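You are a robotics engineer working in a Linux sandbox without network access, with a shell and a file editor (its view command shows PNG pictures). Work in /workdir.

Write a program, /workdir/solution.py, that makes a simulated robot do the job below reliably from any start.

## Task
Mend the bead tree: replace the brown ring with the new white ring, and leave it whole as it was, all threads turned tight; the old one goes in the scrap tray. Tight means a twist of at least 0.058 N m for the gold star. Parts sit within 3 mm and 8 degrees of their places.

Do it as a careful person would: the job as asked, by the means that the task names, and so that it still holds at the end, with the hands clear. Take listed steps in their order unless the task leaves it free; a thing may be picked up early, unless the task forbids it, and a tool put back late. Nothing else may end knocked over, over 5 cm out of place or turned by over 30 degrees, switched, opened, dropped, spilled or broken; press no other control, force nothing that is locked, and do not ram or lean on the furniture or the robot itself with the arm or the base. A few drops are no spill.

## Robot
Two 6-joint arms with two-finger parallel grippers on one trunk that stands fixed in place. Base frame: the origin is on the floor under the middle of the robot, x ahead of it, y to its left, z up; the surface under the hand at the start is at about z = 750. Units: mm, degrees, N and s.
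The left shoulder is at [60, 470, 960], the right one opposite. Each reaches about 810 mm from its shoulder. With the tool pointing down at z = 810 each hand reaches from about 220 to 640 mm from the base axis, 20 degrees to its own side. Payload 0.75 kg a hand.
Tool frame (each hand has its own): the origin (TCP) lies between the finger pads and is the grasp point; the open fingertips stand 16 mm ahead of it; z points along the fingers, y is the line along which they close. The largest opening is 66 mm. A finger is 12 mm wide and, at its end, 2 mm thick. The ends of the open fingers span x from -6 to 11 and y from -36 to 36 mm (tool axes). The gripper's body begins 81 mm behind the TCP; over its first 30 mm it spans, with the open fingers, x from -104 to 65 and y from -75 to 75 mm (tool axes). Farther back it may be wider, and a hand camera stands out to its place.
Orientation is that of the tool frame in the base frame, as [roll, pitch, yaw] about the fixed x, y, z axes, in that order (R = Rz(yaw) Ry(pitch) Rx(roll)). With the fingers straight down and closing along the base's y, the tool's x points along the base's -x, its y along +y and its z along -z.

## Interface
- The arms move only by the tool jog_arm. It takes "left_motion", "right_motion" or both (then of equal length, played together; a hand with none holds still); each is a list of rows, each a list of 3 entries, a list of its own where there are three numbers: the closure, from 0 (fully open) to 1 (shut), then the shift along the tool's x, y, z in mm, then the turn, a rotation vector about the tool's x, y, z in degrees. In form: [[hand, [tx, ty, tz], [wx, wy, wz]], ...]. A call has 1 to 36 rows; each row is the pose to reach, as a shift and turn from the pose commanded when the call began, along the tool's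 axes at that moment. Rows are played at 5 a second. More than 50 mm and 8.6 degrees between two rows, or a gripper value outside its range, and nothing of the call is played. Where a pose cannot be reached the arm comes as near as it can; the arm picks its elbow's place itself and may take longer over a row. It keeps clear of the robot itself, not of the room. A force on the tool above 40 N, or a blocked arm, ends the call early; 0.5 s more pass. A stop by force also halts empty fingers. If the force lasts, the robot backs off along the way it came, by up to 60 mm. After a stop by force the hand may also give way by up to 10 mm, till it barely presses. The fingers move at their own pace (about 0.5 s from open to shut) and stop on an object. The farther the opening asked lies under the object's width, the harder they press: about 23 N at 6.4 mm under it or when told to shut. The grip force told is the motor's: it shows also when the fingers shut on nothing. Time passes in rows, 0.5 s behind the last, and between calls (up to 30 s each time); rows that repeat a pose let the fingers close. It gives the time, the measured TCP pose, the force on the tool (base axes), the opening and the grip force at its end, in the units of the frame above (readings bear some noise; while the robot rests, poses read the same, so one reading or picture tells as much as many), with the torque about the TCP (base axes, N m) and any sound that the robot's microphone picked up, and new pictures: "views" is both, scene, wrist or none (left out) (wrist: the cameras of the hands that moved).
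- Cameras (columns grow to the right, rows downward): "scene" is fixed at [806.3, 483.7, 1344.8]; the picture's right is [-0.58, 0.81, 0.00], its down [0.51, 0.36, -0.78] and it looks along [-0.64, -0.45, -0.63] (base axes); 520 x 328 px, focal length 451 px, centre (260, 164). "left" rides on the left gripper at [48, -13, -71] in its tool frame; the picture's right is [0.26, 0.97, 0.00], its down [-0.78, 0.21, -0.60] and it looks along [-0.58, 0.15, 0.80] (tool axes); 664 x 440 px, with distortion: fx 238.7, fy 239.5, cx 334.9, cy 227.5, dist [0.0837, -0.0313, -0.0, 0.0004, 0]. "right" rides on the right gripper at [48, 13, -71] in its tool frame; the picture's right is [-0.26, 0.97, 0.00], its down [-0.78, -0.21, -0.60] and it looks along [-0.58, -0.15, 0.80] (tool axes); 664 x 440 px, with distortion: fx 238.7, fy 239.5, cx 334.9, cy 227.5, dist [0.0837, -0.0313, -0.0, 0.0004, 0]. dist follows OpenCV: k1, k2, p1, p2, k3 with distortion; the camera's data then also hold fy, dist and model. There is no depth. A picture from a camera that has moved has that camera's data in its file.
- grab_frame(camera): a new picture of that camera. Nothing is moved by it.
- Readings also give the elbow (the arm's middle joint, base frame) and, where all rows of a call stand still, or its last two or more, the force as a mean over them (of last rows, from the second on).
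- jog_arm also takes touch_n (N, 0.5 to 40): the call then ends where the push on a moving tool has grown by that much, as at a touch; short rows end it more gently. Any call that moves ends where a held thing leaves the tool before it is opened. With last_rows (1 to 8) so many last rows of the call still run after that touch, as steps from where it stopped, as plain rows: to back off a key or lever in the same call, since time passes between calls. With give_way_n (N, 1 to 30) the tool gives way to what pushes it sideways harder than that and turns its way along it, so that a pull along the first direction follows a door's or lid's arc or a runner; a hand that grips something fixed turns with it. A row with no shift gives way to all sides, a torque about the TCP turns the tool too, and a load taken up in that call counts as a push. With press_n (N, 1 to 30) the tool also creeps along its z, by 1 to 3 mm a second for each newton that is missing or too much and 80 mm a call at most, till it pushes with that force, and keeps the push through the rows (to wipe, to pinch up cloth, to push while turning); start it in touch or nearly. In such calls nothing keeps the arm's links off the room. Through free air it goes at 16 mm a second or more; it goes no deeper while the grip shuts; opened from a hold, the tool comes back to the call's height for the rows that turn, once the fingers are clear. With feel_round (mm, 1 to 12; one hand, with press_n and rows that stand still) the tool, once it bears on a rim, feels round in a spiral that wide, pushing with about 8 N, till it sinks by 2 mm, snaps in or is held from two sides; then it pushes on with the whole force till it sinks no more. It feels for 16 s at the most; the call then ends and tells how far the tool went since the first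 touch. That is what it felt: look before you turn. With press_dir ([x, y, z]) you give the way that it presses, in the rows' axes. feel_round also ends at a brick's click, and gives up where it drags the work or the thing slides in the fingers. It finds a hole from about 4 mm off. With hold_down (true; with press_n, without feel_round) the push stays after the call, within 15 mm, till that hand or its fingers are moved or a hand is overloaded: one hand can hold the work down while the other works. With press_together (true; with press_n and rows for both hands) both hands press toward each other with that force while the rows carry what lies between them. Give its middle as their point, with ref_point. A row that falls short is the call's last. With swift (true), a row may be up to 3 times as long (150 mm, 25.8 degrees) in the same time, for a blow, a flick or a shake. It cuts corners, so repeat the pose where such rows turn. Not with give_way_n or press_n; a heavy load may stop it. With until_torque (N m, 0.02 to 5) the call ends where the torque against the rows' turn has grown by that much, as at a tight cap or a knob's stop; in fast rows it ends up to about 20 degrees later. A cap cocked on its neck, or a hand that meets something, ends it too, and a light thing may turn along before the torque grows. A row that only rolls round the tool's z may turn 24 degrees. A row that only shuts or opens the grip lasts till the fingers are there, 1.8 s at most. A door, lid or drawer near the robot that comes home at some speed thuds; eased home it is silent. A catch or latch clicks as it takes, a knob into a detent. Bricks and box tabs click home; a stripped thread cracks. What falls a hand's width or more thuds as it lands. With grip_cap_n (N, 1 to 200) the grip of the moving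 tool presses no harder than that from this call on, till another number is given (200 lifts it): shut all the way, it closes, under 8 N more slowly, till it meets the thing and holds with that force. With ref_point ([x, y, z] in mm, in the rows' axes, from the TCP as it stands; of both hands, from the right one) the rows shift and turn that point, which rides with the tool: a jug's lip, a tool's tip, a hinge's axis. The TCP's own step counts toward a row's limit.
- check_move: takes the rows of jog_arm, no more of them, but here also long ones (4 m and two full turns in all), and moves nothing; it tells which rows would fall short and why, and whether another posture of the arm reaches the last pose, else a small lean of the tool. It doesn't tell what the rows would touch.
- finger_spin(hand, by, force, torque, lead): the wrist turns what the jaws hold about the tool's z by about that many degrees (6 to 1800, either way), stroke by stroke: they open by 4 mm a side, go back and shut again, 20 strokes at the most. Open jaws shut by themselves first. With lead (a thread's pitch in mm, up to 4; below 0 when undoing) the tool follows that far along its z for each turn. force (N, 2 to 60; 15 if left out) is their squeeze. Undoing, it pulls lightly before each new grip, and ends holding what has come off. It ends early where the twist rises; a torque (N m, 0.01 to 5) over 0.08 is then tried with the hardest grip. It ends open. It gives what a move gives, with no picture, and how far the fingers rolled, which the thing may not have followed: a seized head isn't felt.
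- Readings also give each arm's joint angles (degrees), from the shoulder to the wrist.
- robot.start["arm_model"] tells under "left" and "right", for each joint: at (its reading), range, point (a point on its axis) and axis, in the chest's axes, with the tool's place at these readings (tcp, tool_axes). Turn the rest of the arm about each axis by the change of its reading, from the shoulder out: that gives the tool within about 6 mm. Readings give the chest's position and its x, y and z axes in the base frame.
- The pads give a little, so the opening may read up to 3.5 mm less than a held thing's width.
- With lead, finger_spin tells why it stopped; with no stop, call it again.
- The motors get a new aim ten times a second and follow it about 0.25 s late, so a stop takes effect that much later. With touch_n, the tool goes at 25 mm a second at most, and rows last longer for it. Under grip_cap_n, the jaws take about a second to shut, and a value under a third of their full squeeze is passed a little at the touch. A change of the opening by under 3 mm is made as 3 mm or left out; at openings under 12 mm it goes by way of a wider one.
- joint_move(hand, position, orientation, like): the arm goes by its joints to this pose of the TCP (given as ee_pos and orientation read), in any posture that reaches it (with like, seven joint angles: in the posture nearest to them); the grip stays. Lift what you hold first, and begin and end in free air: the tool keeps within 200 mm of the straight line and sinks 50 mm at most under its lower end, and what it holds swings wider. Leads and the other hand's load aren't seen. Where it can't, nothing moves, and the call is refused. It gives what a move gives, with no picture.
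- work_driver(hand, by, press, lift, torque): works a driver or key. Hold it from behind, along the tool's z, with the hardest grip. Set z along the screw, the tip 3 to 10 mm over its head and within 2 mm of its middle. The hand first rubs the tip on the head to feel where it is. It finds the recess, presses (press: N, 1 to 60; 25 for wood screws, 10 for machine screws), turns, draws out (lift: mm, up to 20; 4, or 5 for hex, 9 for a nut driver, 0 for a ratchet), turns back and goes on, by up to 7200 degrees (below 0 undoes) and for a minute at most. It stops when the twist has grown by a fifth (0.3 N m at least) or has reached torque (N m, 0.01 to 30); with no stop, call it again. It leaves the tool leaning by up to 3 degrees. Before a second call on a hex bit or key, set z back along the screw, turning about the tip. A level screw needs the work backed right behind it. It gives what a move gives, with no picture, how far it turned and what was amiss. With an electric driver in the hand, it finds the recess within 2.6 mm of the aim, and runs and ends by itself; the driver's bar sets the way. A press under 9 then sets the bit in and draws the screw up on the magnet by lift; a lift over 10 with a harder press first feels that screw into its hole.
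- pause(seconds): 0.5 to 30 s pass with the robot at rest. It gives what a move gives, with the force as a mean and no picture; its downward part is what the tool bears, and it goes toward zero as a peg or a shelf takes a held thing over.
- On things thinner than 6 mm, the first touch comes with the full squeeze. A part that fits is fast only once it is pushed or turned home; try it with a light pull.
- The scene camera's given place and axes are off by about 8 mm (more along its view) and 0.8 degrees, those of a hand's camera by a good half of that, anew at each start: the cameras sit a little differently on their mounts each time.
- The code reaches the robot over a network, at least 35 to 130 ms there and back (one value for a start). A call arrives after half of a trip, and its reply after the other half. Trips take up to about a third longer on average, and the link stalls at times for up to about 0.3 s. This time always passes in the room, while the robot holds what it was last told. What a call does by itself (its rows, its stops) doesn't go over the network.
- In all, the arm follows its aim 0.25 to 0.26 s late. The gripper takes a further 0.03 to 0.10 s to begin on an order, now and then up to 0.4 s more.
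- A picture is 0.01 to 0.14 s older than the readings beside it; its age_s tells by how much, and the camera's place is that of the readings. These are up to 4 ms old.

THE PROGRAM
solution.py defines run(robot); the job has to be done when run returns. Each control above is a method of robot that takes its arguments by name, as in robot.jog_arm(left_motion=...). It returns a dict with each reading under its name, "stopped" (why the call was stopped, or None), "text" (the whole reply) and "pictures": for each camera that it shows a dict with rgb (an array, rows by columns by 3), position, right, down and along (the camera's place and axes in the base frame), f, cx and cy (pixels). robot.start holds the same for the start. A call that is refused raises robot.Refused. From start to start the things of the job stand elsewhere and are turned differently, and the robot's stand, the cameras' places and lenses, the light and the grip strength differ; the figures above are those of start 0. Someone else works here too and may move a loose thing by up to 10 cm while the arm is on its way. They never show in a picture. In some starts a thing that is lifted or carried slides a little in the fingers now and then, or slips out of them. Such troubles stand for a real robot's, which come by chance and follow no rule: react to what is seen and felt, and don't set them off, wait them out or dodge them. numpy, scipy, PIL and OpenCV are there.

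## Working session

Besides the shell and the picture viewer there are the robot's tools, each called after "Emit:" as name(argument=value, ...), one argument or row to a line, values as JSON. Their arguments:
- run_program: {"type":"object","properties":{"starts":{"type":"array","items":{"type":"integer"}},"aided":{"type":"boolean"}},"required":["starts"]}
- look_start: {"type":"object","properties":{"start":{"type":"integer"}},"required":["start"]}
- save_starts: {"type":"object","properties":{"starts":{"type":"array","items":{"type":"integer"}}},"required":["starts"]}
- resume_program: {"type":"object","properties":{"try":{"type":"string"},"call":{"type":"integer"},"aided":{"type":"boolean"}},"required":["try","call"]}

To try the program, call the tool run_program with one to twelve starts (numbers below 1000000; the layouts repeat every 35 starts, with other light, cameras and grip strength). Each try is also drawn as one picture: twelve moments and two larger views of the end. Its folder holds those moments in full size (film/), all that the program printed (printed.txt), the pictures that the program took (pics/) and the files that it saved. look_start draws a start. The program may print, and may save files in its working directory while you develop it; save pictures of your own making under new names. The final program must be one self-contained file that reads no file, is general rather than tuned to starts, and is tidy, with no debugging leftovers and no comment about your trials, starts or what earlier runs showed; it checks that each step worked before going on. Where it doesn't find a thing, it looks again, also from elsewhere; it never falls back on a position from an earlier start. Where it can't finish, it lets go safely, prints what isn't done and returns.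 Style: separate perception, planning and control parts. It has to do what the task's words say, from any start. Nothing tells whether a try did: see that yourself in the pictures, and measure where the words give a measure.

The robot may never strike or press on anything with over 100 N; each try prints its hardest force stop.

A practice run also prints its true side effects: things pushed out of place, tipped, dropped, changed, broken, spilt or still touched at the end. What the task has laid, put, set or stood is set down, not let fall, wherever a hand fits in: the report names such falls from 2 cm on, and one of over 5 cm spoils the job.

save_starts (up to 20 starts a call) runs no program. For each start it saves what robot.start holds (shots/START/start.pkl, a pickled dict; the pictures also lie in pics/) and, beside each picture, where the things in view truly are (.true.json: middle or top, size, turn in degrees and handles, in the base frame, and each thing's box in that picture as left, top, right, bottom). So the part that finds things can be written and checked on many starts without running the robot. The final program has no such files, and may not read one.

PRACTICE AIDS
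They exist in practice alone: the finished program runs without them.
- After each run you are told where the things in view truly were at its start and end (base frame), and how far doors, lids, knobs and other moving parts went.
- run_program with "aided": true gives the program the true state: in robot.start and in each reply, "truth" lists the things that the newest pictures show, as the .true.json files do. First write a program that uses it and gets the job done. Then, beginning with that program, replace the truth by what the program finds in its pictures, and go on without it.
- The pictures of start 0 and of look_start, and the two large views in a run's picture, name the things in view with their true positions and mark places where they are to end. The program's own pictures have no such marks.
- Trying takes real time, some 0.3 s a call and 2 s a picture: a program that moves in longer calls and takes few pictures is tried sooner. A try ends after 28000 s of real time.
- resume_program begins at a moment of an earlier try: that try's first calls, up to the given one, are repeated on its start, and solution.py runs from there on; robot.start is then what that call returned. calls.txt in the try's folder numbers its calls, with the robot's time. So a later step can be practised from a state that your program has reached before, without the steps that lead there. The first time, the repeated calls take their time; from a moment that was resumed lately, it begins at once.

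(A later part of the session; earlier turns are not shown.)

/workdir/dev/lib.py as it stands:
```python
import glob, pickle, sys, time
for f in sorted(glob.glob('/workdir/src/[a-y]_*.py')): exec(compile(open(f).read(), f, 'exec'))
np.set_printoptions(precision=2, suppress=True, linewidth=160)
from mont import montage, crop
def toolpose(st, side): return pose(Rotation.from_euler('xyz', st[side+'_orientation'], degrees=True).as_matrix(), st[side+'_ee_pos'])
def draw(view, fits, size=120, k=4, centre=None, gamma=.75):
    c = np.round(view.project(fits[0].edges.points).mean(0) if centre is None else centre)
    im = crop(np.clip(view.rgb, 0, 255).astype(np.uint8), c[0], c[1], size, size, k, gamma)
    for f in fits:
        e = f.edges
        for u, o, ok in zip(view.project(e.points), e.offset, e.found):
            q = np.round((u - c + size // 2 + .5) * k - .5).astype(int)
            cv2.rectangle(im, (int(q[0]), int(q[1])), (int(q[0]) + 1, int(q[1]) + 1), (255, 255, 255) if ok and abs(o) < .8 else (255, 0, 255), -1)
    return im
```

```bash
cd /workdir && cat dev/show.sh; cat dev/wrap.py; cat dev/look.py; cat dev/build.py; cat dev/mq.py
```

```text
#!/bin/bash
# show.sh run [from [to]] : compact printout
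awk -v a=${2:-0} -v b=${3:-99999} '{ if ($1 ~ /^[0-9]+$/) c=$1; if (c>=a && c<=b) print }' /workdir/runs/$1/printed.txt | grep -v "${HIDE:-~}" | sed -E 's/ off \[[^]]*\]//; s/ +/ /g; s/\[ /[/g; s/([0-9]\.[0-9])[0-9]/\1/g; s/gold star/star/g; s/gold st/star/; s/black m/plinth/' | grep -v '^ *$' | cut -c1-${W:-170}

# ---- development wrapper ----
import pickle, functools, traceback, time as _time
np.set_printoptions(precision=2, suppress=True, linewidth=200)
PAD = 600; MOVES = []; LOG = []; STACK = []; JOB = [None]; CALLS = [0]
NAMES = {'large green ring': 'large green bead ring', 'red ring': 'red bead ring', 'blue ring': 'blue bead ring', 'small green ring': 'small green bead ring'}
def _tr(rep, *names):
    out = []
    for n in names:
        for t in rep.get('truth') or []:
            if t['name'] == NAMES.get(n, n) and 'centre' in t: out.append('%s %s y%.0f t%.0f' % (n[:7], np.array(t['centre']).astype(int).tolist(), t['yaw'], t['tilt'])); break
    return ' | '.join(out)
def say(*a):
    h = JOB[0].hand; print('%4d %4.0f' % (CALLS[0], h.reply['time_s']), ' ' * len(STACK), *a)
class Spy:
    def __init__(self, robot): self._r = robot; self.start = robot.start; self.Refused = robot.Refused
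    def __getattr__(self, n):
        f = getattr(self._r, n)
        def g(**k):
            r = f(**k); CALLS[0] += 1
            if JOB[0] and n != 'grab_frame':
                sd = JOB[0].hand.side; MOVES.append(dict(call=CALLS[0], t=r['time_s'], tag='/'.join(STACK), q=r[sd + '_joint angles'], f=r[sd + '_ft_force'], tq=r[sd + '_wrist_torque'], pos=r[sd + '_ee_pos'], w=r[sd + '_width'], stopped=r.get('stopped'), text=r['text'] if r.get('stopped') or 'sound' in r['text'] or 'hear' in r['text'] else None))
            if r.get('stopped'): say('STOP', r['stopped'][:130], 'q', np.round(r[JOB[0].hand.side + '_joint angles']), 'F', r[JOB[0].hand.side + '_ft_force'])
            odd = [x for x in r if 'reach' in x or 'sound' in x or 'heard' in x]
            if odd: say('NOTE', [(x[:60], str(r[x])[:80]) for x in odd])
            if r.get('pictures') and JOB[0]:
                j = JOB[0]; h = j.hand; k['camera'] = list(r['pictures'])[0]
                if n != 'grab_frame' and k['camera'] == h.side: h.take_in(r)
                p = dict(r['pictures'][k['camera']]); p['rgb'] = cv2.imencode('.png', p['rgb'])[1]
                LOG.append(dict(tag='/'.join(STACK), call=CALLS[0], cam=k['camera'], pic=p, pose=h.pose, mount=h.mount, opening=h.opening, truth=r.get('truth'), state=state(j)))
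            return r
        return g
def state(j):
    h = j.hand
    return dict(side=h.side, mount=h.mount.tolist(), lean=h.lean.tolist(), closure=h.closure, lead=(h.aim - h.angles).tolist(), table=float(j.table), frame=j.tree.frame.tolist(),
                parts=[(s.name, p.tolist()) for s, p in j.tree.parts], places={s: np.array(p).tolist() for s, p in j.places.items()},
                load=j.load and ('fallen' if j.load[0] is FALLEN_STAR else j.load[0].name, j.load[1].tolist()), extra={k: (v.tolist() if isinstance(v, np.ndarray) else v) for k, v in vars(j).items() if k in ('tray', 'home', 'doubt')})
SHAPES = {s.name: s for s in (BASE_RING, BROWN_RING, WHITE_RING, RED_RING, BLUE_RING, TOP_RING, STAR)}; SHAPES['fallen'] = FALLEN_STAR
def restore(j, s):
    j.hand = h = [x for x in j.hands if x.side == s['side']][0]
    h.mount, h.lean, h.closure, h.aim, j.table, j.tree.frame = np.array(s['mount']), np.array(s['lean']), s['closure'], h.angles + s['lead'], s['table'], np.array(s['frame'])
    j.tree.parts = [(SHAPES[n], np.array(p)) for n, p in s['parts']]; j.places = {n: np.array(p) for n, p in s['places'].items()}
    j.home = j.tree.at
    j.load = s['load'] and (SHAPES[s['load'][0]], np.array(s['load'][1]))
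    for k, v in s['extra'].items(): setattr(j, k, np.array(v) if isinstance(v, list) else v)
def trace(cls, name, after=None):
    f = getattr(cls, name)
    @functools.wraps(f)
    def g(self, *a, **k):
        label = name + ''.join(':' + x.name for x in a if isinstance(x, Shape))
        if after is None: say(label)
        STACK.append(label)
        try: r = f(self, *a, **k)
        finally: STACK.pop()
        if after: after(self, r, *a)
        return r
    setattr(cls, name, g)
def _rel(j):
    if not j.load: return ''
    s, held = j.load; p = apply(j.hand.pose @ held, s.underside) - j.tree.on_rod(ROD_TOP)
    return 'rel %s held %s %s' % (p, held[:3, 3], np.degrees(held[:2, 2]))
for n in ('prepare', 'find_tree', 'set_aside', 'scrap', 'put_on', 'crown', 'take_from_table', 'lift_off', 'unscrew', 'thread_on', 'set_down', 'recover', 'find_tray', 'find_loose', 'check_top', 'lay', 'slide_tree', 'stand_up'):
    if hasattr(Job, n): trace(Job, n)
trace(Job, 'calibrate', lambda j, r: say('mount', j.hand.side, j.hand.mount[:3, 3]))
trace(Job, 'survey_tree', lambda j, r, *a: say('~survey' if r else 'survey', bool(r), j.tree.at, 'lean', turn_of(j.hand.lean), 'off', np.array([p[:2, 3] for _, p in j.tree.parts]).ravel(), _tr(j.hand.reply, 'black marble plinth')))
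trace(Job, 'track_tree', lambda j, r, *a: say('track' if j.load else '~track', j.tree.at, _rel(j)))
trace(Job, 'free_spot', lambda j, r: say('spot', r))
trace(Job, 'grip', lambda j, r, s, f: 'take_star' in STACK or say('grip', j.hand.opening, j.load[1][:3, 3], _tr(j.hand.reply, s.name)))
trace(Job, 'take_star', lambda j, r, *a: None)
_release = Job.release
def _rel2(j):
    s = j.load[0]
    if s is not j.tree.top: say('release', apply(j.hand.pose @ j.load[1], s.underside), 'table %.1f' % j.table, _tr(j.hand.reply, s.name))
    _release(j)
Job.release = _rel2
trace(Hand, 'lower', lambda h, r, *a: say('lowered', r, 'felt', h.felt_lead()))
trace(Hand, 'pull_up', lambda h, r, *a: say('pulled, felt', h.felt_lead()))
trace(Job, 'room_round_tree', lambda j, r: say('plinth heading %.0f' % heading_of(r[1]), 'shifted', j.tree.at - j.home))
trace(Job, 'turn_star', lambda j, r, d, *a: say('turned %.0f' % d, r, 'z %.1f' % j.tree.parts[-1][1][2, 3], 'hd %.0f' % heading_of(j.tree.frame), 'q6 %.0f' % j.hand.roll_angle, _tr(j.hand.reply, 'gold star', 'black marble plinth')))
trace(Job, 'star_lifts', lambda j, r: say('lifts', r))
def _fits(owner, name):
    f = getattr(owner, name) if owner else globals()[name]
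    def g(*a, **k):
        r = f(*a, **k); LOG[-1].setdefault('fits', []).append((name, r.frame, [(s.name, p) for s, p in r.parts], r.edges.points, r.edges.found & (abs(r.edges.offset) < .8)))
        say('  ~', name, ('fallen' if r.parts[0][0] is FALLEN_STAR else 'tipped' if r.parts[0][0] in TIPPED_STARS else r.parts[0][0].name) if not owner else '', '%.2f' % r.match, r.at, np.degrees(r.axis[:2]), ' '.join('%.1f' % r.edges.match(i) for i in range(len(r.parts))) if owner else ''); return r
    setattr(owner, name, g) if owner else globals().__setitem__(name, g)
_fits(Tree, 'survey'); _fits(Tree, 'track'); _fits(None, 'fit_loose'); _fits(None, 'fit_held'); _fits(None, 'fit_tray')
_init = Job.__init__
def _job_init(self, robot):
    if RESUME: robot.start.update(RESUME['model'])
    _init(self, robot); JOB[0] = self
    if RESUME: restore(self, RESUME['state']); CALLS[0] = RESUME['call']
Job.__init__ = _job_init
_steps = Job.steps
Job.steps = lambda self: _steps(self)[RESUME['step']:] if RESUME else _steps(self)
_run = run
def summary():
    r = JOB[0].hand.reply; print('END', _tr(r, 'black marble plinth', 'gold star'))
def run(robot):
    try: (EXPERIMENT or _run)(Spy(robot))
    except Exception: traceback.print_exc(limit=-3)
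    finally:
        pickle.dump(dict(log=LOG, moves=MOVES, model={k: robot.start[k] for k in ('arm_model', 'chest position')}), open('log.pkl', 'wb'))
        print(' ' * PAD)
"""look.py run size k call call ... : draws the logged fits"""
import sys; sys.path.insert(0,'/workdir/dev')
exec(open('/workdir/dev/lib.py').read())
def entry_view(e):
    p=dict(e['pic']); p['rgb']=cv2.imdecode(p['rgb'],1)
    return View(p) if e['cam']=='scene' else View(p,e['pose']@e['mount'],finger_bodies(e['pose'],e['opening']))
def load(run): return {e['call']:e for e in pickle.load(open(f'/workdir/runs/{run}/log.pkl','rb'))['log']}
if __name__=='__main__' and sys.argv[0].endswith('look.py'):
    L=load(sys.argv[1]); size,k=int(sys.argv[2]),int(sys.argv[3]); ims=[]
    for c in sys.argv[4:]:
        e=L[int(c)]; v=entry_view(e); print(c,e['pose'][:3,3],e['pic'].get('age_s'))
        F=e.get('fits',[]); cen=np.round(v.project(F[-1][3]).mean(0)) if F and len(F[-1][3]) else np.array([330,260.])
        im=crop(np.clip(v.rgb,0,255).astype(np.uint8),cen[0],cen[1],size,size,k,.75)
        for f in F[-1:]:
            for u,ok in zip(v.project(f[3]),f[4]):
                q=np.round((u-cen+size//2+.5)*k-.5).astype(int); cv2.rectangle(im,(int(q[0]),int(q[1])),(int(q[0])+1,int(q[1])+1),(255,255,255) if ok else (255,0,255),-1)
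        ims.append(im)
    montage(ims,min(len(ims),max(1,1300//(size*k))),labels=sys.argv[4:])
"""build.py [final] | [run call step [experiment.py]]"""
import sys,glob,pickle
src=''.join(open(f).read().rstrip('\n')+'\n\n\n' for f in sorted(glob.glob('/workdir/src/[a-y]_*.py'))).rstrip('\n')+'\n'
a=sys.argv[1:]
if a!=['final']:
    res=None; exp='EXPERIMENT = None\n'
    if len(a)>=3:
        L=pickle.load(open(f'/workdir/runs/{a[0]}/log.pkl','rb')); e=[x for x in L['log'] if x['call']==int(a[1])][0]
        res=dict(model=L['model'],state=e['state'],call=e['call'],step=int(a[2]))
    if len(a) in (1,4): exp=open('/workdir/dev/'+a[-1]).read()
    src+='RESUME = %r\n'%res+open('/workdir/dev/wrap.py').read()+exp
compile(src,'solution.py','exec'); open('/workdir/solution.py','w').write(src)
import pickle,sys,numpy as np
np.set_printoptions(precision=1, suppress=True, linewidth=200)
L=pickle.load(open(f'/workdir/runs/{sys.argv[1]}/log.pkl','rb'))
a,b=int(sys.argv[2]),int(sys.argv[3])
for m in L['moves']:
    if a<=m['call']<=b: print(m['call'],m['tag'].split('/')[-1][:9],m['pos'],np.array(m['q'])[[0,1,3,4,5,6]],'w',m['w'],'f',np.round(m['f']).astype(int))
```

```bash
cd /workdir && wc -l runs/034_start16/printed.txt && grep -n "Trying again\|^==\|Giving" runs/034_start16/printed.txt | head -40; ls runs/034_start16
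```

```text
435 runs/034_start16/printed.txt
358:Trying again: the tree is not where it was
369:Trying again: the gold star finds no level place
380:Trying again: the gold star finds no level place
420:Trying again: the tree is not where it was
427:Giving up: the tree is not to be found. Not done: screwing the gold star on tight, sliding the tree back.
calls.txt
film
film.png
log.pkl
pics
printed.txt
solution.py
```

```bash
cd /workdir && sed -n 325,432p runs/034_start16/printed.txt | sed -E 's/ off \[[^]]*\]//; s/ +/ /g; s/\[ /[/g; s/([0-9]\.[0-9])[0-9]/\1/g' | cut -c1-170
```

```text
 556 964 ~ fit_loose gold star 0.3 [296.9 572.3 745.6 ] [-1.3 -0.2] 
 556 964 ~ fit_loose fallen 0.2 [303.6 588.5 757.1] [-0.0 0.3] 
 556 964 ~ fit_loose tipped 0.4 [293.2 582.8 745.6 ] [-1.0 -1.3] 
 556 964 ~ fit_loose tipped 0.4 [293.5 582.4 745.6] [-2.4 0.6] 
 556 964 take_from_table:gold star
 560 976 ~ fit_loose gold star 0.9 [328.4 156.4 745.6] [0.1 0.1] 
 562 979 ~ fit_loose gold star 0.9 [328.8 156.7 745.6] [0.4 -0.1] 
 564 983 ~ fit_loose gold star 0.9 [329. 157.0 745.6] [-0.8 0.1] 
 576 998 lowered True felt [0.4 0.1]
 577 999 grip 5.4 [0.8 0. 34.4] gold st [327, 151, 767] y1 t0
 579 1003 ~ fit_held gold star 0.9 [328.5 157.7 758.0] [-0.4 0.0] 
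 579 1003 thread_on
 582 1009 ~ fit_held gold star 0.8 [422.8 67.9 876.6] [1.3 -0.2] 
 582 1009 ~ track 0.6 [421.6 66. 783.0] [-0. -0.] 0.5 0.5 0.6 0.7 0.9 0.0
 582 1009 track [421.6 66. 783.0] rel [1.2 1.9 46.1] held [0.7 0.5 34.1] [-0.4 0.0]
 584 1013 ~ fit_held gold star 0.7 [423.2 65.9 841.5] [-0.2 0.1] 
 584 1013 ~ track 0.6 [421.3 66.6 783.6 ] [-0. -0.] 0.6 0.5 0.7 0.7 0.9 0.0
 584 1013 track [421.3 66.6 783.6 ] rel [1.9 -0.7 10.4] held [0.7 0.5 34.1] [-0.4 0.0]
 587 1017 ~ fit_held gold star 0.7 [421.3 66.4 834.8] [0.1 -0.1] 
 587 1017 ~ track 0.6 [421.5 66.7 783.8] [-0. 0.] 0.6 0.4 0.7 0.8 0.9 0.0
 587 1017 track [421.5 66.7 783.8] rel [-0.2 -0.2 3.4] held [0.8 0.5 34.1] [-0.4 0.0]
 595 1028 lowered False felt [1.1 0.0]
 596 1029 ~ fit_held gold star 0.6 [421.8 67.9 828.5] [0.3 -0.6] 
 596 1029 ~ track 0.6 [421.5 66.8 784.3] [-0. 0.] 0.6 0.5 0.6 0.8 0.7 0.0
 596 1029 track [421.5 66.8 784.3] rel [0.2 1.0 -3.2] held [0.8 0.6 34.1] [-0.4 0.1]
 598 1037 turned 200 False z 44.5 hd 1 q6 -152 gold st [422, 63, 850] y161 t1 | black m [421, 63, 793] y-88 t1
 605 1047 pulled, felt [-1.1 -0.5]
 606 1048 ~ fit_held gold star 0.7 [423.2 69.3 838.9] [-0.5 -0.9] 
 606 1048 ~ track 0.5 [419.8 70.6 790.9] [-0. -0.] 0.5 0.2 0.7 0.8 0.6 0.0
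 606 1048 track [419.8 70.6 790.9] rel [3.4 -1.3 0.4] held [3.4 0.2 31.4] [-1.6 -0.4]
 606 1048 lifts True
 612 1060 ~ fit_held gold star 0.6 [417.2 71.8 870.9] [1.1 -1.0] 
 612 1060 ~ track 0.1 [426.2 70.8 802.9 ] [-0. -0.] 0.1 0.3 0.1 0.2 0.0 0.0
Trying again: the tree is not where it was
 612 1060 recover
 613 1062 crown
 615 1064 ~ fit_held gold star 0.6 [420.1 74.9 865.4] [2.2 -1.3] 
 615 1064 ~ survey 0.6 [421.6 75.4 819.1] [1.1 -0.5] 0.7 0.5 0.7 0.7 0.8 0.0
 615 1064 ~survey True [423.2 74.7 819.1] lean [0.8 -3.2 -0.0] black m [420, 72, 827] y104 t2
 620 1074 spot [380. 176. 780.6]
 620 1074 set_down
 623 1081 ~ fit_held gold star 0.7 [382.1 176.0 829.4] [0.2 0.5] 
 623 1081 lay
 624 1084 lowered False felt [4.3 2.2]
Trying again: the gold star finds no level place
 624 1084 recover
 626 1088 crown
 629 1092 ~ fit_held gold star 0.6 [421.7 73.4 900.5] [6.4 -0.0] 
 629 1092 ~ survey 0.6 [419.3 74.2 854.3 ] [5.6 -0.2] 0.7 0.5 0.7 0.7 0.8 0.0
 629 1092 ~survey True [426.6 73.8 853.8] lean [4.7 -7.2 -0.0] black m [417, 71, 863] y108 t7
 634 1102 spot [428. 184. 815.3]
 634 1102 set_down
 637 1110 ~ fit_held gold star 0.6 [427.6 184.7 846.8] [-0.1 -0.4] 
 637 1110 lay
 638 1112 lowered False felt [1.8 1.2]
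Trying again: the gold star finds no level place
 638 1112 recover
 640 1116 crown
 643 1121 ~ fit_held gold star 0.6 [426.0 73.6 929.1] [-1.6 4.2] 
 643 1121 ~ survey 0.6 [428.6 70.3 883.7] [-1.3 4.5] 0.7 0.5 0.7 0.7 0.7 0.0
 643 1121 ~survey True [426.8 76.2 883.5] lean [6.9 -2.9 -0.4 ] black m [419, 69, 892] y105 t6
 646 1128 spot [436. 396. 845.0]
 646 1128 set_down
 649 1135 ~ fit_held gold star 0.6 [432.4 395.3 873.6 ] [2.1 0.2] 
 649 1135 lay
 659 1148 lowered False felt [1.0 0.2]
 659 1148 release [433.7 389.9 830.3] table 845.1 gold st [434, 388, 850] y0 t2
 663 1155 ~ fit_loose gold star 0.8 [432.9 392.7 830.3] [-2.9 -5.6] 
 663 1155 find_loose:gold star
 666 1163 ~ fit_loose gold star 0.8 [443.3 411.7 830.3] [-3.1 -3.1] 
 666 1163 ~ fit_loose fallen 0.4 [454.3 404.3 830.2] [-0.2 -0.8] 
 666 1163 ~ fit_loose tipped 0.6 [449.4 410.4 830.3] [0.7 0.3] 
 666 1163 ~ fit_loose tipped 0.7 [448.2 410.6 830.3] [0.7 -0.4] 
 666 1163 ~ fit_loose gold star 0.3 [321.2 490. 830.4 ] [9.1 2.2] 
 666 1163 ~ fit_loose fallen 0.3 [322.5 492.8 844.6] [-0.4 0.6] 
 666 1163 ~ fit_loose tipped 0.4 [336.2 485.4 830.3] [-1.0 -2.8] 
 666 1163 ~ fit_loose tipped 0.4 [323.7 492.8 830.3] [-2.3 -0.5] 
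 666 1163 ~ fit_loose gold star 0.2 [320.7 576.0 830.4] [0.8 1.5] 
 666 1163 ~ fit_loose fallen 0.2 [328.8 601.4 841.8] [-0.1 0.7] 
 666 1163 ~ fit_loose tipped 0.4 [335.0 619.0 830.3] [-1.2 -0.2] 
 666 1163 ~ fit_loose tipped 0.3 [322.0 604.0 830.3] [-1.5 1.0] 
 666 1163 ~ fit_loose gold star 0.4 [457.6 606.9 830.3] [-7.1 2.9] 
 666 1163 ~ fit_loose fallen 0.3 [447.3 597.1 847.0] [0.2 0.0] 
 666 1163 ~ fit_loose tipped 0.4 [448.4 618.8 830.3] [1.1 -0.5] 
 666 1163 ~ fit_loose tipped 0.4 [453.8 605.6 830.3] [0.5 -2.0] 
 666 1163 take_from_table:gold star
 670 1175 ~ fit_loose gold star 0.7 [433.5 395.4 830.3] [-3.2 -4.4] 
 672 1179 ~ fit_loose gold star 0.7 [432.5 392.8 830.3] [-1.8 -5.7] 
 674 1182 ~ fit_loose gold star 0.8 [432.3 391.3 830.4 ] [-4.6 -5.8] 
 677 1186 lowered True felt [0.3 -0.1]
 678 1188 grip 6.0 [-2.2 0. 32.4] gold st [431, 389, 849] y0 t0
 680 1191 ~ fit_held gold star 0.7 [426.3 392. 837.6] [0.4 -0.8] 
 680 1191 thread_on
 683 1200 ~ fit_held gold star 0.7 [426.5 74.3 967.3] [-4.8 3.7] 
 683 1200 ~ track 0.1 [436.9 74.1 902.9] [0. 0.] 0.2 0.1 0.2 0.2 0.1 0.0
Trying again: the tree is not where it was
 683 1200 recover
 684 1201 crown
 686 1204 ~ fit_held gold star 0.7 [435.1 77.3 953.5] [-5.4 2.8 ] 
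 686 1204 ~ survey 0.0 [417.3 85.8 882.6 ] [-1.4 -2.3] 0.0 0.0 0.1 0.0 0.0 0.0
 686 1204 survey False [426.8 76.2 883.5] lean [6.9 -2.9 -0.4 ] black m [433, 69, 916] y106 t5
 686 1204 find_tree
Giving up: the tree is not to be found. Not done: screwing the gold star on tight, sliding the tree back.
 714 1262 spot [332. 132. 845.0]
 714 1262 set_down
 717 1268 ~ fit_held gold star 0.6 [329.1 133.6 875.9] [-0.8 -0.5] 
 717 1268 lay
 724 1278 lowered False felt [1.5 0.2]
```

```bash
cd /workdir && cat > dev/t_lifts.py <<'E'
import sys,re,glob
num=r'-?\d+\.?\d*'
for f in sorted(glob.glob('/workdir/runs/03[14]_*/printed.txt')):
    L=open(f).read().split('\n'); last=None; before=None
    for i,l in enumerate(L):
        m=re.search(r' ~?track \[([^\]]*)\]',l)
        if m: last=[float(x) for x in re.findall(num,m.group(1))]; h=re.search(r'rel \[([^\]]*)\] held \[([^\]]*)\]',l); lasth=h and (h.group(1),h.group(2))
        if 'pulled, felt' in l: before=last; felt=l.split('felt')[1]; seen=False
        if ' lifts ' in l:
            tl=[x for x in L[i-3:i] if '~ track' in x]
            print(f.split('/')[-2][-8:], l.split()[0], l.split()[-1], 'tree rise %.1f'%(last[2]-before[2]), 'felt',felt, lasth and re.sub(' +',' ',' | '.join(lasth)), tl and tl[-1].split()[4])
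E
python3 dev/t_lifts.py
```

```text
1_start0 149 True tree rise 0.1 felt  [-0.6  -0.42] -2.18 0.65 7.12 | 0.81 0.43 33.6  0.72
1_start0 574 False tree rise 7.1 felt  [-1.35 -0.8 ]  2.34 -0.77 -0.49 | 0.8 -0.33 32.41 0.57
_start11 198 True tree rise -0.5 felt  [-0.63 -0.37] -0.44 0.37 6.36 | 0.53 0.14 33.45 0.75
_start15 165 True tree rise 0.9 felt  [-0.23 -0.4 ] -0.25 -1.19 4.14 | -0.01 0.32 34.31 0.73
1_start2 183 True tree rise -0.0 felt  [-0.85 -0.48] -1.41 1.13 5.13 | -1.91 0.29 34.72 0.69
1_start2 607 False tree rise 6.4 felt  [-0.9  -0.85]  1.31 -0.35 -2.41 | 0.19 0.3 33.62 0.62
1_start4 142 True tree rise 0.3 felt  [-0.68 -0.55] -2.41 2.21 6.09 | -0.04 0.35 35.28 0.74
1_start4 586 False tree rise 4.5 felt  [-1.22 -0.81]  1.17 -0.59 -2.4 | -0.29 0.37 33.87 0.56
1_start9 189 True tree rise -0.0 felt  [-0.63 -0.34] -0.43 0.2 4.3 | 0.3 0.33 33.72 0.77
1_start9 624 False tree rise 8.9 felt  [-1.41 -0.62]  0.93 -0.7 -3.74 | 0.54 0.45 34.05 0.61
_start10 177 True tree rise -0.7 felt  [-0.67 -0.37] -0.66 0.71 5.92 | -0.88 0.08 33.44 0.76
_start10 586 False tree rise 7.5 felt  [-0.85 -0.83]  0.96 -0.4 -2.45 | 0.45 0.06 34.1  0.68
_start11 204 True tree rise 0.4 felt  [-0.67 -0.46] -1.03 -0.44 5.78 | -0.07 0.14 34.81 0.68
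_start11 644 False tree rise 10.3 felt  [-0.87 -0.84]  0.85 -0.3 -2.45 | 0.71 0.05 33.82 0.64
_start12 139 True tree rise -0.1 felt  [-0.64 -0.33] -0.27 0.66 4.61 | -0.19 0.07 35.38 0.72
_start12 557 False tree rise 8.4 felt  [-1.32 -0.8 ]  0.89 -1.15 -3.17 | 0.22 0.38 33.91 0.57
_start13 167 True tree rise 0.0 felt  [-0.64 -0.42] 0.98 0.33 6.95 | 1.05 -0.53 31.75 0.76
_start13 710 False tree rise 9.4 felt  [-1.08 -0.8 ] 1.55 0.8 0.11 | 0.99 -0.96 31.06 0.56
_start15 196 True tree rise -0.4 felt  [-0.29 -0.36]  0.37 -0.61 5.35 | 0.24 0.12 33.22 0.69
_start16 169 True tree rise 0.1 felt  [-0.55 -0.48] -0.98 -0.12 5.15 | -0.37 0.19 33.84 0.61
_start16 606 True tree rise 6.6 felt  [-1.13 -0.56]  3.4 -1.32 0.49 | 3.4 0.2 31.49 0.59
_start23 168 True tree rise -0.5 felt  [-0.7  -0.27] -0.17 0.77 7.24 | -0.2 0.12 34.75 0.66
_start23 605 False tree rise 6.5 felt  [-1.25 -0.83]  1.95 -1.07 -3.34 | 0.17 0.35 34.72 0.56
_start34 167 True tree rise 0.2 felt  [-0.64 -0.49]  0.56 -0.73 7.07 | 0.69 -0.19 34.37 0.75
_start34 671 False tree rise 8.3 felt  [-1.52 -0.97]  0.12 0.31 -2.37 | 1.05 -0.43 34.08 0.68
4_start5 176 True tree rise 0.1 felt  [-0.71 -0.44] -0.13 0.8 4.26 | -0.23 0.11 34.3  0.72
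4_start5 614 False tree rise 8.9 felt  [-1.27 -1.  ]  1.33 -0.27 -2.31 | 0.9 0.18 33.26 0.64
4_start6 152 True tree rise 0.5 felt  [-0.59 -0.5 ] -1.36 -0.43 5.1 | -0.24 0.11 35.34 0.68
4_start6 558 False tree rise 10.1 felt  [-1.35 -0.96] -0.12 -0.18 -3.13 | 0.47 0.12 33.37 0.56
4_start7 152 True tree rise 0.3 felt  [-0.59 -0.43] -0.7 0.67 4.65 | -0.13 0.02 33.91 0.66
4_start7 574 False tree rise 7.6 felt  [-1.46 -0.88]  0.13 -0.15 -2.01 | -0.66 -0.02 33.5  0.68
4_start8 143 True tree rise 0.2 felt  [-0.61 -0.49] -1.44 -0.1 5.59 | 0.35 0.17 34.78 0.70
4_start8 551 False tree rise 6.3 felt  [-1.29 -0.96]  2.23 -0.76 -1.76 | 0.36 0.22 34.15 0.58
```

```bash
cd /workdir && dev/show.sh 034_start15 0 330 | tail -70
```

```text
 0 0 prepare
 11 19 mount left [48.4 -11.4 -72.7]
 11 19 find_tree
 17 29 slide_tree
 21 38 plinth heading 86 shifted [0.4 -0.5 0.0]
 39 66 lowered False felt [1.1 0.1]
 44 76 set_aside:star
 46 80 spot [384. 204. 752.7]
 46 80 unscrew
 60 104 turned -220 False z 40.9 hd 1 q6 170 star [435, 52, 846] y127 t0 | plinth [435, 52, 793] y-93 t0
 67 117 turned -181 False z 41.3 hd 1 q6 170 star [435, 52, 846] y-53 t0 | plinth [435, 52, 793] y-93 t0
 87 144 turned -180 False z 41.6 hd 1 q6 170 star [436, 52, 846] y127 t0 | plinth [435, 52, 793] y-93 t0
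 96 159 turned -179 False z 42.0 hd 1 q6 170 star [435, 52, 847] y-53 t0 | plinth [435, 52, 793] y-93 t0
 113 183 turned -182 False z 42.3 hd 1 q6 170 star [435, 52, 847] y127 t0 | plinth [435, 52, 793] y-93 t0
 128 205 turned -179 False z 42.7 hd 1 q6 170 star [436, 52, 847] y-53 t0 | plinth [436, 52, 793] y-93 t0
 135 217 turned -183 False z 43.0 hd 0 q6 170 star [436, 52, 848] y128 t0 | plinth [436, 52, 793] y-93 t0
 144 232 turned -178 False z 43.4 hd 0 q6 169 star [436, 52, 848] y-54 t0 | plinth [436, 52, 793] y-93 t0
 152 246 turned -183 False z 43.7 hd 0 q6 170 star [435, 53, 849] y127 t0 | plinth [435, 53, 793] y-93 t0
 161 260 turned -181 False z 44.1 hd 0 q6 170 star [436, 53, 849] y-53 t0 | plinth [436, 53, 793] y-93 t0
 175 281 turned -179 False z 44.4 hd 0 q6 170 star [436, 53, 849] y127 t0 | plinth [436, 53, 793] y-93 t0
 184 295 turned -91 False z 44.6 hd 0 q6 78 star [436, 53, 849] y-144 t0 | plinth [436, 53, 793] y-93 t0
 192 310 turned -270 False z 44.9 hd 1 q6 170 star [436, 53, 850] y127 t0 | plinth [436, 53, 793] y-93 t0
 195 313 pulled, felt [-0.2 -0.3]
 196 314 track [431.3 46.7 791.5] rel [0.3 -0.6 5.3] held [0.2 0.1 33.2] [0.2 0.0]
 196 314 lifts True
 197 317 set_down
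 199 318 STOP stopped in row 10 (left hand): the held thing left the tool; the commanded pose is now the measured one q [42. 30. 0. 79. 8. 68. 111.] F [-1.8, 1.4, -0.7]
Trying again: stopped in row 10 (left hand): the held thing left the tool; the commanded pose is now the measured one
 199 321 recover
 202 325 check_top
 204 330 set_aside:star
 206 335 spot [428. 184. 752.8]
 206 335 find_loose:star
 208 338 take_from_table:star
 229 372 lowered True felt [0.6 -0.1]
 230 374 grip 27.4 [2.7 0. 13.5] star [389, 89, 756] y95 t96
 232 377 stand_up
 244 405 lay
 249 412 lowered False felt [1.0 0.2]
 249 412 release [336.4 268.8 755.4] table 752.9 star [329, 267, 760] y-29 t109
 267 444 lowered False felt [1.1 0.1]
 268 446 grip 26.7 [-3.9 0. 13.8] star [333, 269, 756] y-32 t98
 282 470 lowered True felt [0.3 -0.0]
Trying again: nothing bears the star
 282 470 recover
 284 474 set_aside:star
 286 479 spot [348. 212. 752.8]
 286 479 stand_up
 297 502 lay
 306 513 lowered False felt [1.3 0.3]
 306 513 release [337.7 264.2 749.1] table 752.9 star [318, 261, 758] y-50 t103
 324 540 lowered False felt [1.1 0.2]
 325 541 grip 25.4 [-3.9 0. 14.3] star [319, 264, 756] y-60 t101
```

```bash
cd /workdir && HIDE=xx dev/show.sh 034_start15 244 345 | grep -v "^20[0-9]" | head -70; python3 dev/mq.py 034_start15 266 284
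```

```text
 244 405 ~ fit_held fallen 0.7 [340.2 268.2 794.1] [-2.4 -0.2] 
 244 405 lay
 249 412 lowered False felt [1.0 0.2]
 249 412 release [336.4 268.8 755.4] table 752.9 star [329, 267, 760] y-29 t109
 253 418 ~ fit_loose fallen 0.8 [338.6 271.7 755.1] [-0.1 -6.7] 
 257 429 ~ fit_loose fallen 0.7 [355.1 281.5 751.2] [1.7 -4.5] 
 259 433 ~ fit_loose fallen 0.8 [352.5 281.8 752.6] [-2.3 3.4] 
 261 436 ~ fit_loose fallen 0.7 [351.3 282.4 751.7] [-3.5 1.5] 
 267 444 lowered False felt [1.1 0.1]
 268 446 grip 26.7 [-3.9 0. 13.8] star [333, 269, 756] y-32 t98
 270 449 ~ fit_held fallen 0.7 [352.4 280.6 764.7] [-5.0 1.8] 
 282 470 lowered True felt [0.3 -0.0]
Trying again: nothing bears the star
 282 470 recover
 284 474 set_aside:star
 286 479 spot [348. 212. 752.8]
 286 479 stand_up
 297 502 ~ fit_held fallen 0.7 [338.4 263.8 791.5] [-0.3 0.3] 
 297 502 lay
 306 513 lowered False felt [1.3 0.3]
 306 513 release [337.7 264.2 749.1] table 752.9 star [318, 261, 758] y-50 t103
 310 519 ~ fit_loose fallen 0.7 [339.6 266.2 749.8] [-2.7 -2.4] 
 314 525 ~ fit_loose fallen 0.7 [343.3 270.3 747.7] [-0.4 -4.7 ] 
 316 529 ~ fit_loose fallen 0.7 [337.1 262.9 751.2] [-2.4 1.8] 
 318 532 ~ fit_loose fallen 0.8 [336.1 263.8 751.8] [-3.4 -0.3] 
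 324 540 lowered False felt [1.1 0.2]
 325 541 grip 25.4 [-3.9 0. 14.3] star [319, 264, 756] y-60 t101
 327 545 ~ fit_held fallen 0.7 [337.9 264.5 766.8] [-4.8 3.2] 
 338 564 lowered True felt [0.3 0.3]
Trying again: nothing bears the star
 338 564 recover
 340 569 set_aside:star
 342 574 spot [348. 212. 752.8]
 342 574 stand_up
266 lower [353.3, 286.5, 765.9] [  9.   32.1 122.5  59.3  52.1  28.5] w 41.9 f [ 0  2 10]
267 lower [353.3, 286.5, 765.8] [  9.   32.1 122.5  59.3  52.1  28.5] w 41.7 f [-4  1 12]
268 grip:gold [355.4, 286.0, 765.4] [  9.   32.2 122.5  59.8  51.7  28.4] w 26.7 f [-3  0 10]
269 stand_up [355.2, 286.2, 779.4] [  9.   29.7 122.9  58.4  52.8  30.8] w 26.7 f [ 6 -1 -8]
270 stand_up [355.0, 286.2, 779.5] [  9.   29.7 122.9  58.4  52.8  30.8] w 26.7 f [ 6 -1 -8]
271 stand_up [353.1, 286.6, 895.4] [  8.9  10.8 121.6  48.6  64.9  50.1] w 25.5 f [-1  1 -8]
272 stand_up [383.9, 366.2, 897.7] [ 43.9  13.9 121.1 -52.3  71.4 140.8] w 25.5 f [-4  5  2]
273 stand_up [383.7, 365.3, 793.0] [ 44.   31.  121.6 -58.4  61.6 156.5] w 25.5 f [-6  5  3]
274 lower [384.5, 365.7, 790.9] [ 44.   31.5 121.5 -58.9  61.4 156.7] w 25.5 f [-2  1  4]
275 lower [384.0, 365.6, 789.0] [ 44.   31.8 121.5 -58.9  61.2 156.8] w 25.5 f [-2  2  4]
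276 lower [384.8, 364.5, 786.5] [ 44.   32.1 121.5 -59.3  60.6 156.8] w 25.5 f [-1 -1  4]
277 lower [384.1, 365.1, 783.9] [ 44.   32.5 121.5 -59.4  60.4 157.2] w 25.5 f [ 0 -2  3]
278 lower [383.2, 366.0, 781.5] [ 44.   32.9 121.5 -59.3  60.4 156.9] w 25.5 f [-4  2  3]
279 lower [383.4, 365.2, 778.5] [ 44.   33.4 121.5 -59.6  59.9 157. ] w 25.5 f [-2 -1  4]
280 lower [383.8, 365.6, 776.6] [ 43.9  33.6 121.5 -59.9  59.6 156.8] w 25.4 f [-2  0  4]
281 lower [384.2, 365.6, 773.6] [ 43.8  34.2 121.5 -60.5  59.3 156.9] w 25.4 f [-1  0  3]
282 lower [382.9, 366.7, 771.0] [ 43.8  34.6 121.5 -60.4  59.2 156.9] w 25.4 f [-2  1  3]
283 recover [383.0, 366.7, 771.1] [ 43.8  34.6 121.5 -60.4  59.2 156.8] w 25.4 f [-2  1  1]
284 recover [382.6, 368.9, 896.3] [ 43.7  13.8 121.7 -52.5  71.  137.8] w 25.4 f [ 0  1 -7]
```

```bash
cd /workdir && cat dev/exp.py; cat runs/033_start0/printed.txt | grep -v "~" | cut -c1-150 | head -60
```

```text
def EXPERIMENT(robot):
    job = Job(robot); hand = job.hand
    hand.move(shift(z=10) @ hand.pose, 3.0)
    for k, (off, yaw, pitch, h) in enumerate([((-20, 150), 100, 25, 80), ((-60, 110), 30, 25, 80), ((0, 45), 0, 0, 140), ((-20, 170), -50, 35, 60), ((0, 120), 0, 2, 140)]):
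        job.travel(pitched(down([*(job.tree.at[:2] + off), job.table + h], yaw), np.zeros(3), pitch))
        hand.closure = 0.7; hand.robot.jog_arm(**{hand.side + '_motion': [[0.7, [0, 0, 0], [0, 0, 0]]] * 3}); hand.jaws(0)
        job.recover()
        say('DROPPED', _tr(hand.reply, 'gold star'))
        job.attempt(partial(job.fetch, STAR))
        say('GOT', job.load[0].name, job.load[1][:3, 3], _tr(hand.reply, 'gold star'))
 155  256  recover
 159  262   check_top
 161  268  DROPPED gold st [471, 333, 766] y97 t0
 161  268  find_loose:gold star
 163  272  take_from_table:gold star
 174  294   lowered True felt [ 0.61 -0.1 ]
 175  295   grip 5.6 [-0.46  0.   33.22] gold st [471, 333, 767] y97 t1
 177  298  GOT gold star [-0.4   0.36 33.2 ] gold st [469, 334, 776] y97 t1
 182  311  recover
 186  317   check_top
 188  321  DROPPED gold st [477, 307, 763] y52 t144
 188  321  find_loose:gold star
 191  326  take_from_table:gold star
 202  347   lowered True felt [ 0.42 -0.22]
 203  350  find_loose:gold star
 208  362  take_from_table:gold star
 220  385   lowered False felt [1.08 0.07]
 221  386   grip 27.1 [ 5.04  0.   14.99] gold st [472, 326, 756] y96 t95
 223  389  stand_up
 235  418   lay
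 241  426    lowered False felt [1.35 0.15]
 241  426    release [425.5  489.07 750.45] table 746.6 gold st [428, 483, 758] y-158 t96
 263  458   lowered False felt [1.15 0.24]
 264  460   grip 26.7 [-3.55  0.   14.11] gold st [430, 486, 756] y-163 t98
 275  480   lowered False felt [1.12 0.23]
 275  480   release [397.14 611.23 772.43] table 746.6 gold st [404, 597, 768] y-171 t19
 278  485  find_loose:gold star
 281  494  take_from_table:gold star
 293  515   lowered True felt [0.43 0.08]
 294  516   grip 5.6 [-1.59  0.   33.1 ] gold st [400, 593, 767] y-173 t0
 296  519  GOT gold star [-1.19  0.06 31.54] gold st [399, 592, 780] y-173 t0
 300  529  recover
 304  534   check_top
 307  538  DROPPED gold st [489, 222, 786] y179 t0
 307  538  find_loose:gold star
 310  545  take_from_table:gold star
Trying again: the gold star is not where it was
 314  559  recover
 316  563  find_loose:gold star
 319  572  take_from_table:gold star
Trying again: the gold star is not where it was
 327  593  recover
 329  597  find_loose:gold star
 331  605  take_from_table:gold star
Trying again: the gold star is not where it was
 337  623  recover
 339  627  find_loose:gold star
 342  636  take_from_table:gold star
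Trying again: the gold star is not where it was
 346  650  recover
 348  654  find_loose:gold star
 351  663  take_from_table:gold star
Trying again: the gold star is not where it was
 359  684  recover
 361  688  find_loose:gold star
 364  698  take_from_table:gold star
Trying again: the gold star is not where it was
 368  711  recover
 370  715  find_loose:gold star
 373  724  take_from_table:gold star
```

```bash
cd /workdir && for d in runs/*; do n=$(grep -c "left the tool" $d/printed.txt 2>/dev/null); if [ "$n" != "0" ] && [ -n "$n" ]; then echo "$d: $(grep -B6 'STOP.*left the tool' $d/printed.txt | grep -E 'set_aside|put_on|STOP|lift_off|thread_on|set_down|crown|scrap' | sed -E 's/ +/ /g' | cut -c1-40 | tr '\n' ';')"; fi; done; ls runs | sed 's/_start/ /' | awk '{a[$1]=a[$1]" "$2} END{for(k in a) print k":"a[k]}' | sort
```

```text
runs/028_start15:  332 571 STOP stopped in row 7 (left han; 334 577 scrap; 335 577 STOP stopped in row 7 (left han;
runs/031_start11:  587 973 thread_on; 588 973 STOP stopped in row 5 (left han;
runs/034_start15:  197 317 set_down; 199 318 STOP stopped in row 10 (left ha;
002: 1
004: 1
005: 1 11
006: 1
007: 1
008: 1
009: 1
010: 1
011: 1
012: 1
013: 1 11
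014: 1 15
015: 10 11 13 16 2 20 23 24 34 69 7 9
016: 15
017: 15
018: 1 11 15
019: 1 11
020: 11 15
021: 15
022: 15
023: 15
024: 1
025: 1
026: 1
027: 1
028: 1 15
029: 15
030: 1 3
031: 0 11 15 2 23 34 4 9
032: 0
033: 0
034: 10 11 12 13 15 16 23 34 5 6 7 8
```

```bash
cd /workdir && HIDE=xx dev/show.sh 034_start11 0 50 | grep -v "~ \(survey\|track\)" | head -30; HIDE=xx dev/show.sh 034_start11 745 900 | grep -v "~ \(survey\|track\)" | tail -22
```

```text
 0 0 prepare
 11 20 mount left [44.2 -10.6 -67.4]
 11 20 find_tree
 15 27 ~survey True [543.2 122.4 783.8] lean [-1.6 -2.1 -0. ] plinth [540, 120, 793] y-90 t0
 17 30 ~survey True [544.1 122.6 784.7] lean [-1.5 -2.4 -0.0] plinth [540, 120, 793] y-90 t0
 17 30 slide_tree
 19 34 ~survey True [543.8 122.7 784.7] lean [-1.4 -2.2 -0.0] plinth [540, 120, 793] y-90 t0
 21 39 plinth heading -90 shifted [-0.2 0.1 0.0]
 23 43 ~survey True [543.7 122.5 784.3 ] lean [-1.8 -2.2 0. ] plinth [540, 120, 793] y-90 t0
 26 48 ~track [543.3 122.2 784.1] 
 29 53 ~track [543.1 122.2 784.7] 
 41 73 lowered False felt [1.1 0.4]
 46 84 ~survey True [541.6 182.1 785.2] lean [-1.6 -2.3 -0. ] plinth [539, 179, 793] y-91 t0
 46 84 set_aside:star
 48 88 spot [456. 256. 746.7]
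 48 88 unscrew
 50 93 ~survey True [542.0 182.2 785.5] lean [-1.6 -2.4 -0. ] plinth [539, 179, 793] y-91 t0
 748 1269 ~track [529.5 191.6 784.6] 
 760 1283 STOP stopped in row 3 (left hand): the torque grew by the amount asked; the commanded pose is now the measured one q [31. 48. 0. 54. -1. 81. -10.] F [-1.9, 0.2,
 760 1284 turned 360 True z 40.6 hd -2 q6 -10 star [527, 189, 845] y-41 t0 | plinth [527, 189, 793] y-93 t0
 763 1289 ~track [529.2 191.8 784.8] 
 771 1300 STOP stopped in row 3 (left hand): the torque grew by the amount asked; the commanded pose is now the measured one q [31. 48. 0. 53. -1. 82. 164.] F [-1.4, 1.0,
 771 1301 turned 90 True z 40.6 hd -3 q6 164 star [527, 189, 845] y-44 t0 | plinth [527, 189, 793] y-93 t0
 776 1312 ~survey True [529.8 192.0 784.8] lean [-1.8 -2.4 -0. ] plinth [527, 189, 793] y-93 t0
 776 1312 slide_tree
 778 1315 ~survey True [530.4 192.0 784.8] lean [-1.6 -2.6 -0.0] plinth [527, 189, 793] y-93 t0
 780 1320 plinth heading 87 shifted [-13.7 69.4 0.1]
 782 1324 ~survey True [529.7 191.8 784.7] lean [-1.9 -2.5 -0. ] plinth [527, 189, 793] y-93 t0
 785 1329 ~track [529.8 191.8 785.0] 
 788 1333 ~track [529.6 192.0 785.5] 
 794 1344 lowered False felt [1.0 0.4]
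 799 1353 ~survey True [537.6 159.8 784.9] lean [-1.6 -2.6 -0.0] plinth [534, 157, 793] y-91 t0
```

```bash
cd /workdir && python3 dev/mq.py 034_start15 194 201; echo; python3 dev/mq.py 028_start15 328 337; echo; python3 dev/mq.py 031_start11 584 590; grep -n "^ *19[5-9]\|^ *200" runs/034_start15/calls.txt | cut -c1-200
```

```text
194 pull_up [431.9, 45.9, 875.0] [ 46.3  44.9  56.1   7.3  74.7 169.9] w 5.5 f [-1  0 -4]
195 pull_up [431.5, 46.2, 877.2] [ 46.3  44.9  55.9   7.3  75.2 169.9] w 5.5 f [-2  3 -4]
196 track_tre [431.6, 46.1, 877.6] [ 46.3  44.9  55.8   7.3  75.2 169.9] w 5.5 f [-2  3 -4]
197 unscrew [430.6, 47.2, 881.5] [ 46.3  44.7  55.3   7.3  76.4 169.9] w 5.5 f [ 0  0 -7]
198 set_down [430.4, 47.2, 897.8] [ 46.2  44.3  53.    7.3  79.4 170.4] w 5.5 f [-2  3 -5]
199 set_down [409.9, 114.5, 895.8] [ 42.5  29.9  79.    8.   67.5 111.2] w 0.0 f [-2  1 -1]
200 recover [410.0, 114.5, 895.8] [ 42.5  29.9  79.    8.   67.5 111.2] w 0.0 f [-2  0 -1]
201 recover [409.8, 114.4, 895.9] [ 42.5  29.9  78.9   8.   67.5 111.2] w 14.0 f [-2  1 -1]

328 scrap [321.1, -67.6, 917.9] [62.2 53.6 31.4  5.7 88.7 62.5] w 47.7 f [-9 16 -2]
329 set_down [339.9, -137.0, 900.7] [63.5 56.7 32.2  6.4 66.  63.2] w 47.7 f [-3  7  2]
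330 set_down [339.1, -138.1, 814.2] [63.7 64.1 33.4  6.5 60.3 62.7] w 47.7 f [-10  21   2]
331 set_down [339.0, -138.3, 814.3] [63.7 64.1 33.3  6.5 60.3 62.7] w 47.7 f [-9 19  2]
332 set_down [341.4, -142.6, 809.0] [63.7 65.6 31.7  6.5 59.6 62.3] w 47.7 f [ 10 -21  -4]
333 recover [340.9, -141.6, 806.8] [63.7 65.6 32.   6.5 59.6 62.3] w 47.7 f [  8 -18  -1]
334 recover [340.0, -140.4, 895.1] [63.7 57.  32.9  6.3 64.2 63.2] w 47.7 f [ 13 -25  -1]
335 find_tray [296.8, -57.6, 972.2] [63.9 41.7 43.8  5.6 84.4 64.3] w 0.0 f [-8 14 -4]
336 recover [297.0, -58.3, 972.3] [63.9 41.8 43.7  5.6 84.3 64.3] w 0.0 f [ 2 -4  0]
337 recover [297.3, -58.9, 971.1] [63.9 41.8 43.8  5.6 84.  64.3] w 14.0 f [  8 -15   4]

584 lower [443.3, 258.4, 781.5] [29.7 34.  96.4 -2.3 51.8 30.5] w 39.8 f [0 0 4]
585 grip:gold [443.4, 258.5, 781.4] [29.8 34.  96.4 -2.5 51.8 30.5] w 5.5 f [0 1 5]
586 lift_from [442.3, 259.5, 794.1] [29.8 32.5 96.3 -2.4 53.9 30.5] w 5.5 f [-1  1 -6]
587 lift_from [442.6, 259.4, 794.5] [29.8 32.4 96.2 -2.4 53.9 30.5] w 5.5 f [-1  0 -6]
588 thread_on [441.1, 260.3, 826.4] [29.8 28.8 95.3 -2.3 58.8 30.3] w 0.0 f [-6  3  0]
589 recover [441.1, 260.3, 826.4] [29.8 28.8 95.3 -2.3 58.8 30.3] w 0.0 f [ 3 -2 -1]
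590 recover [441.6, 259.4, 826.5] [29.8 28.8 95.3 -2.2 58.6 30.3] w 14.0 f [ 6 -4  0]
195:195 313.4 s jog_arm
196:196 314.5 s jog_arm
197:197 316.8 s jog_arm
198:198 318.4 s jog_arm
199:199 321.4 s jog_arm
200:200 322.6 s jog_arm
```

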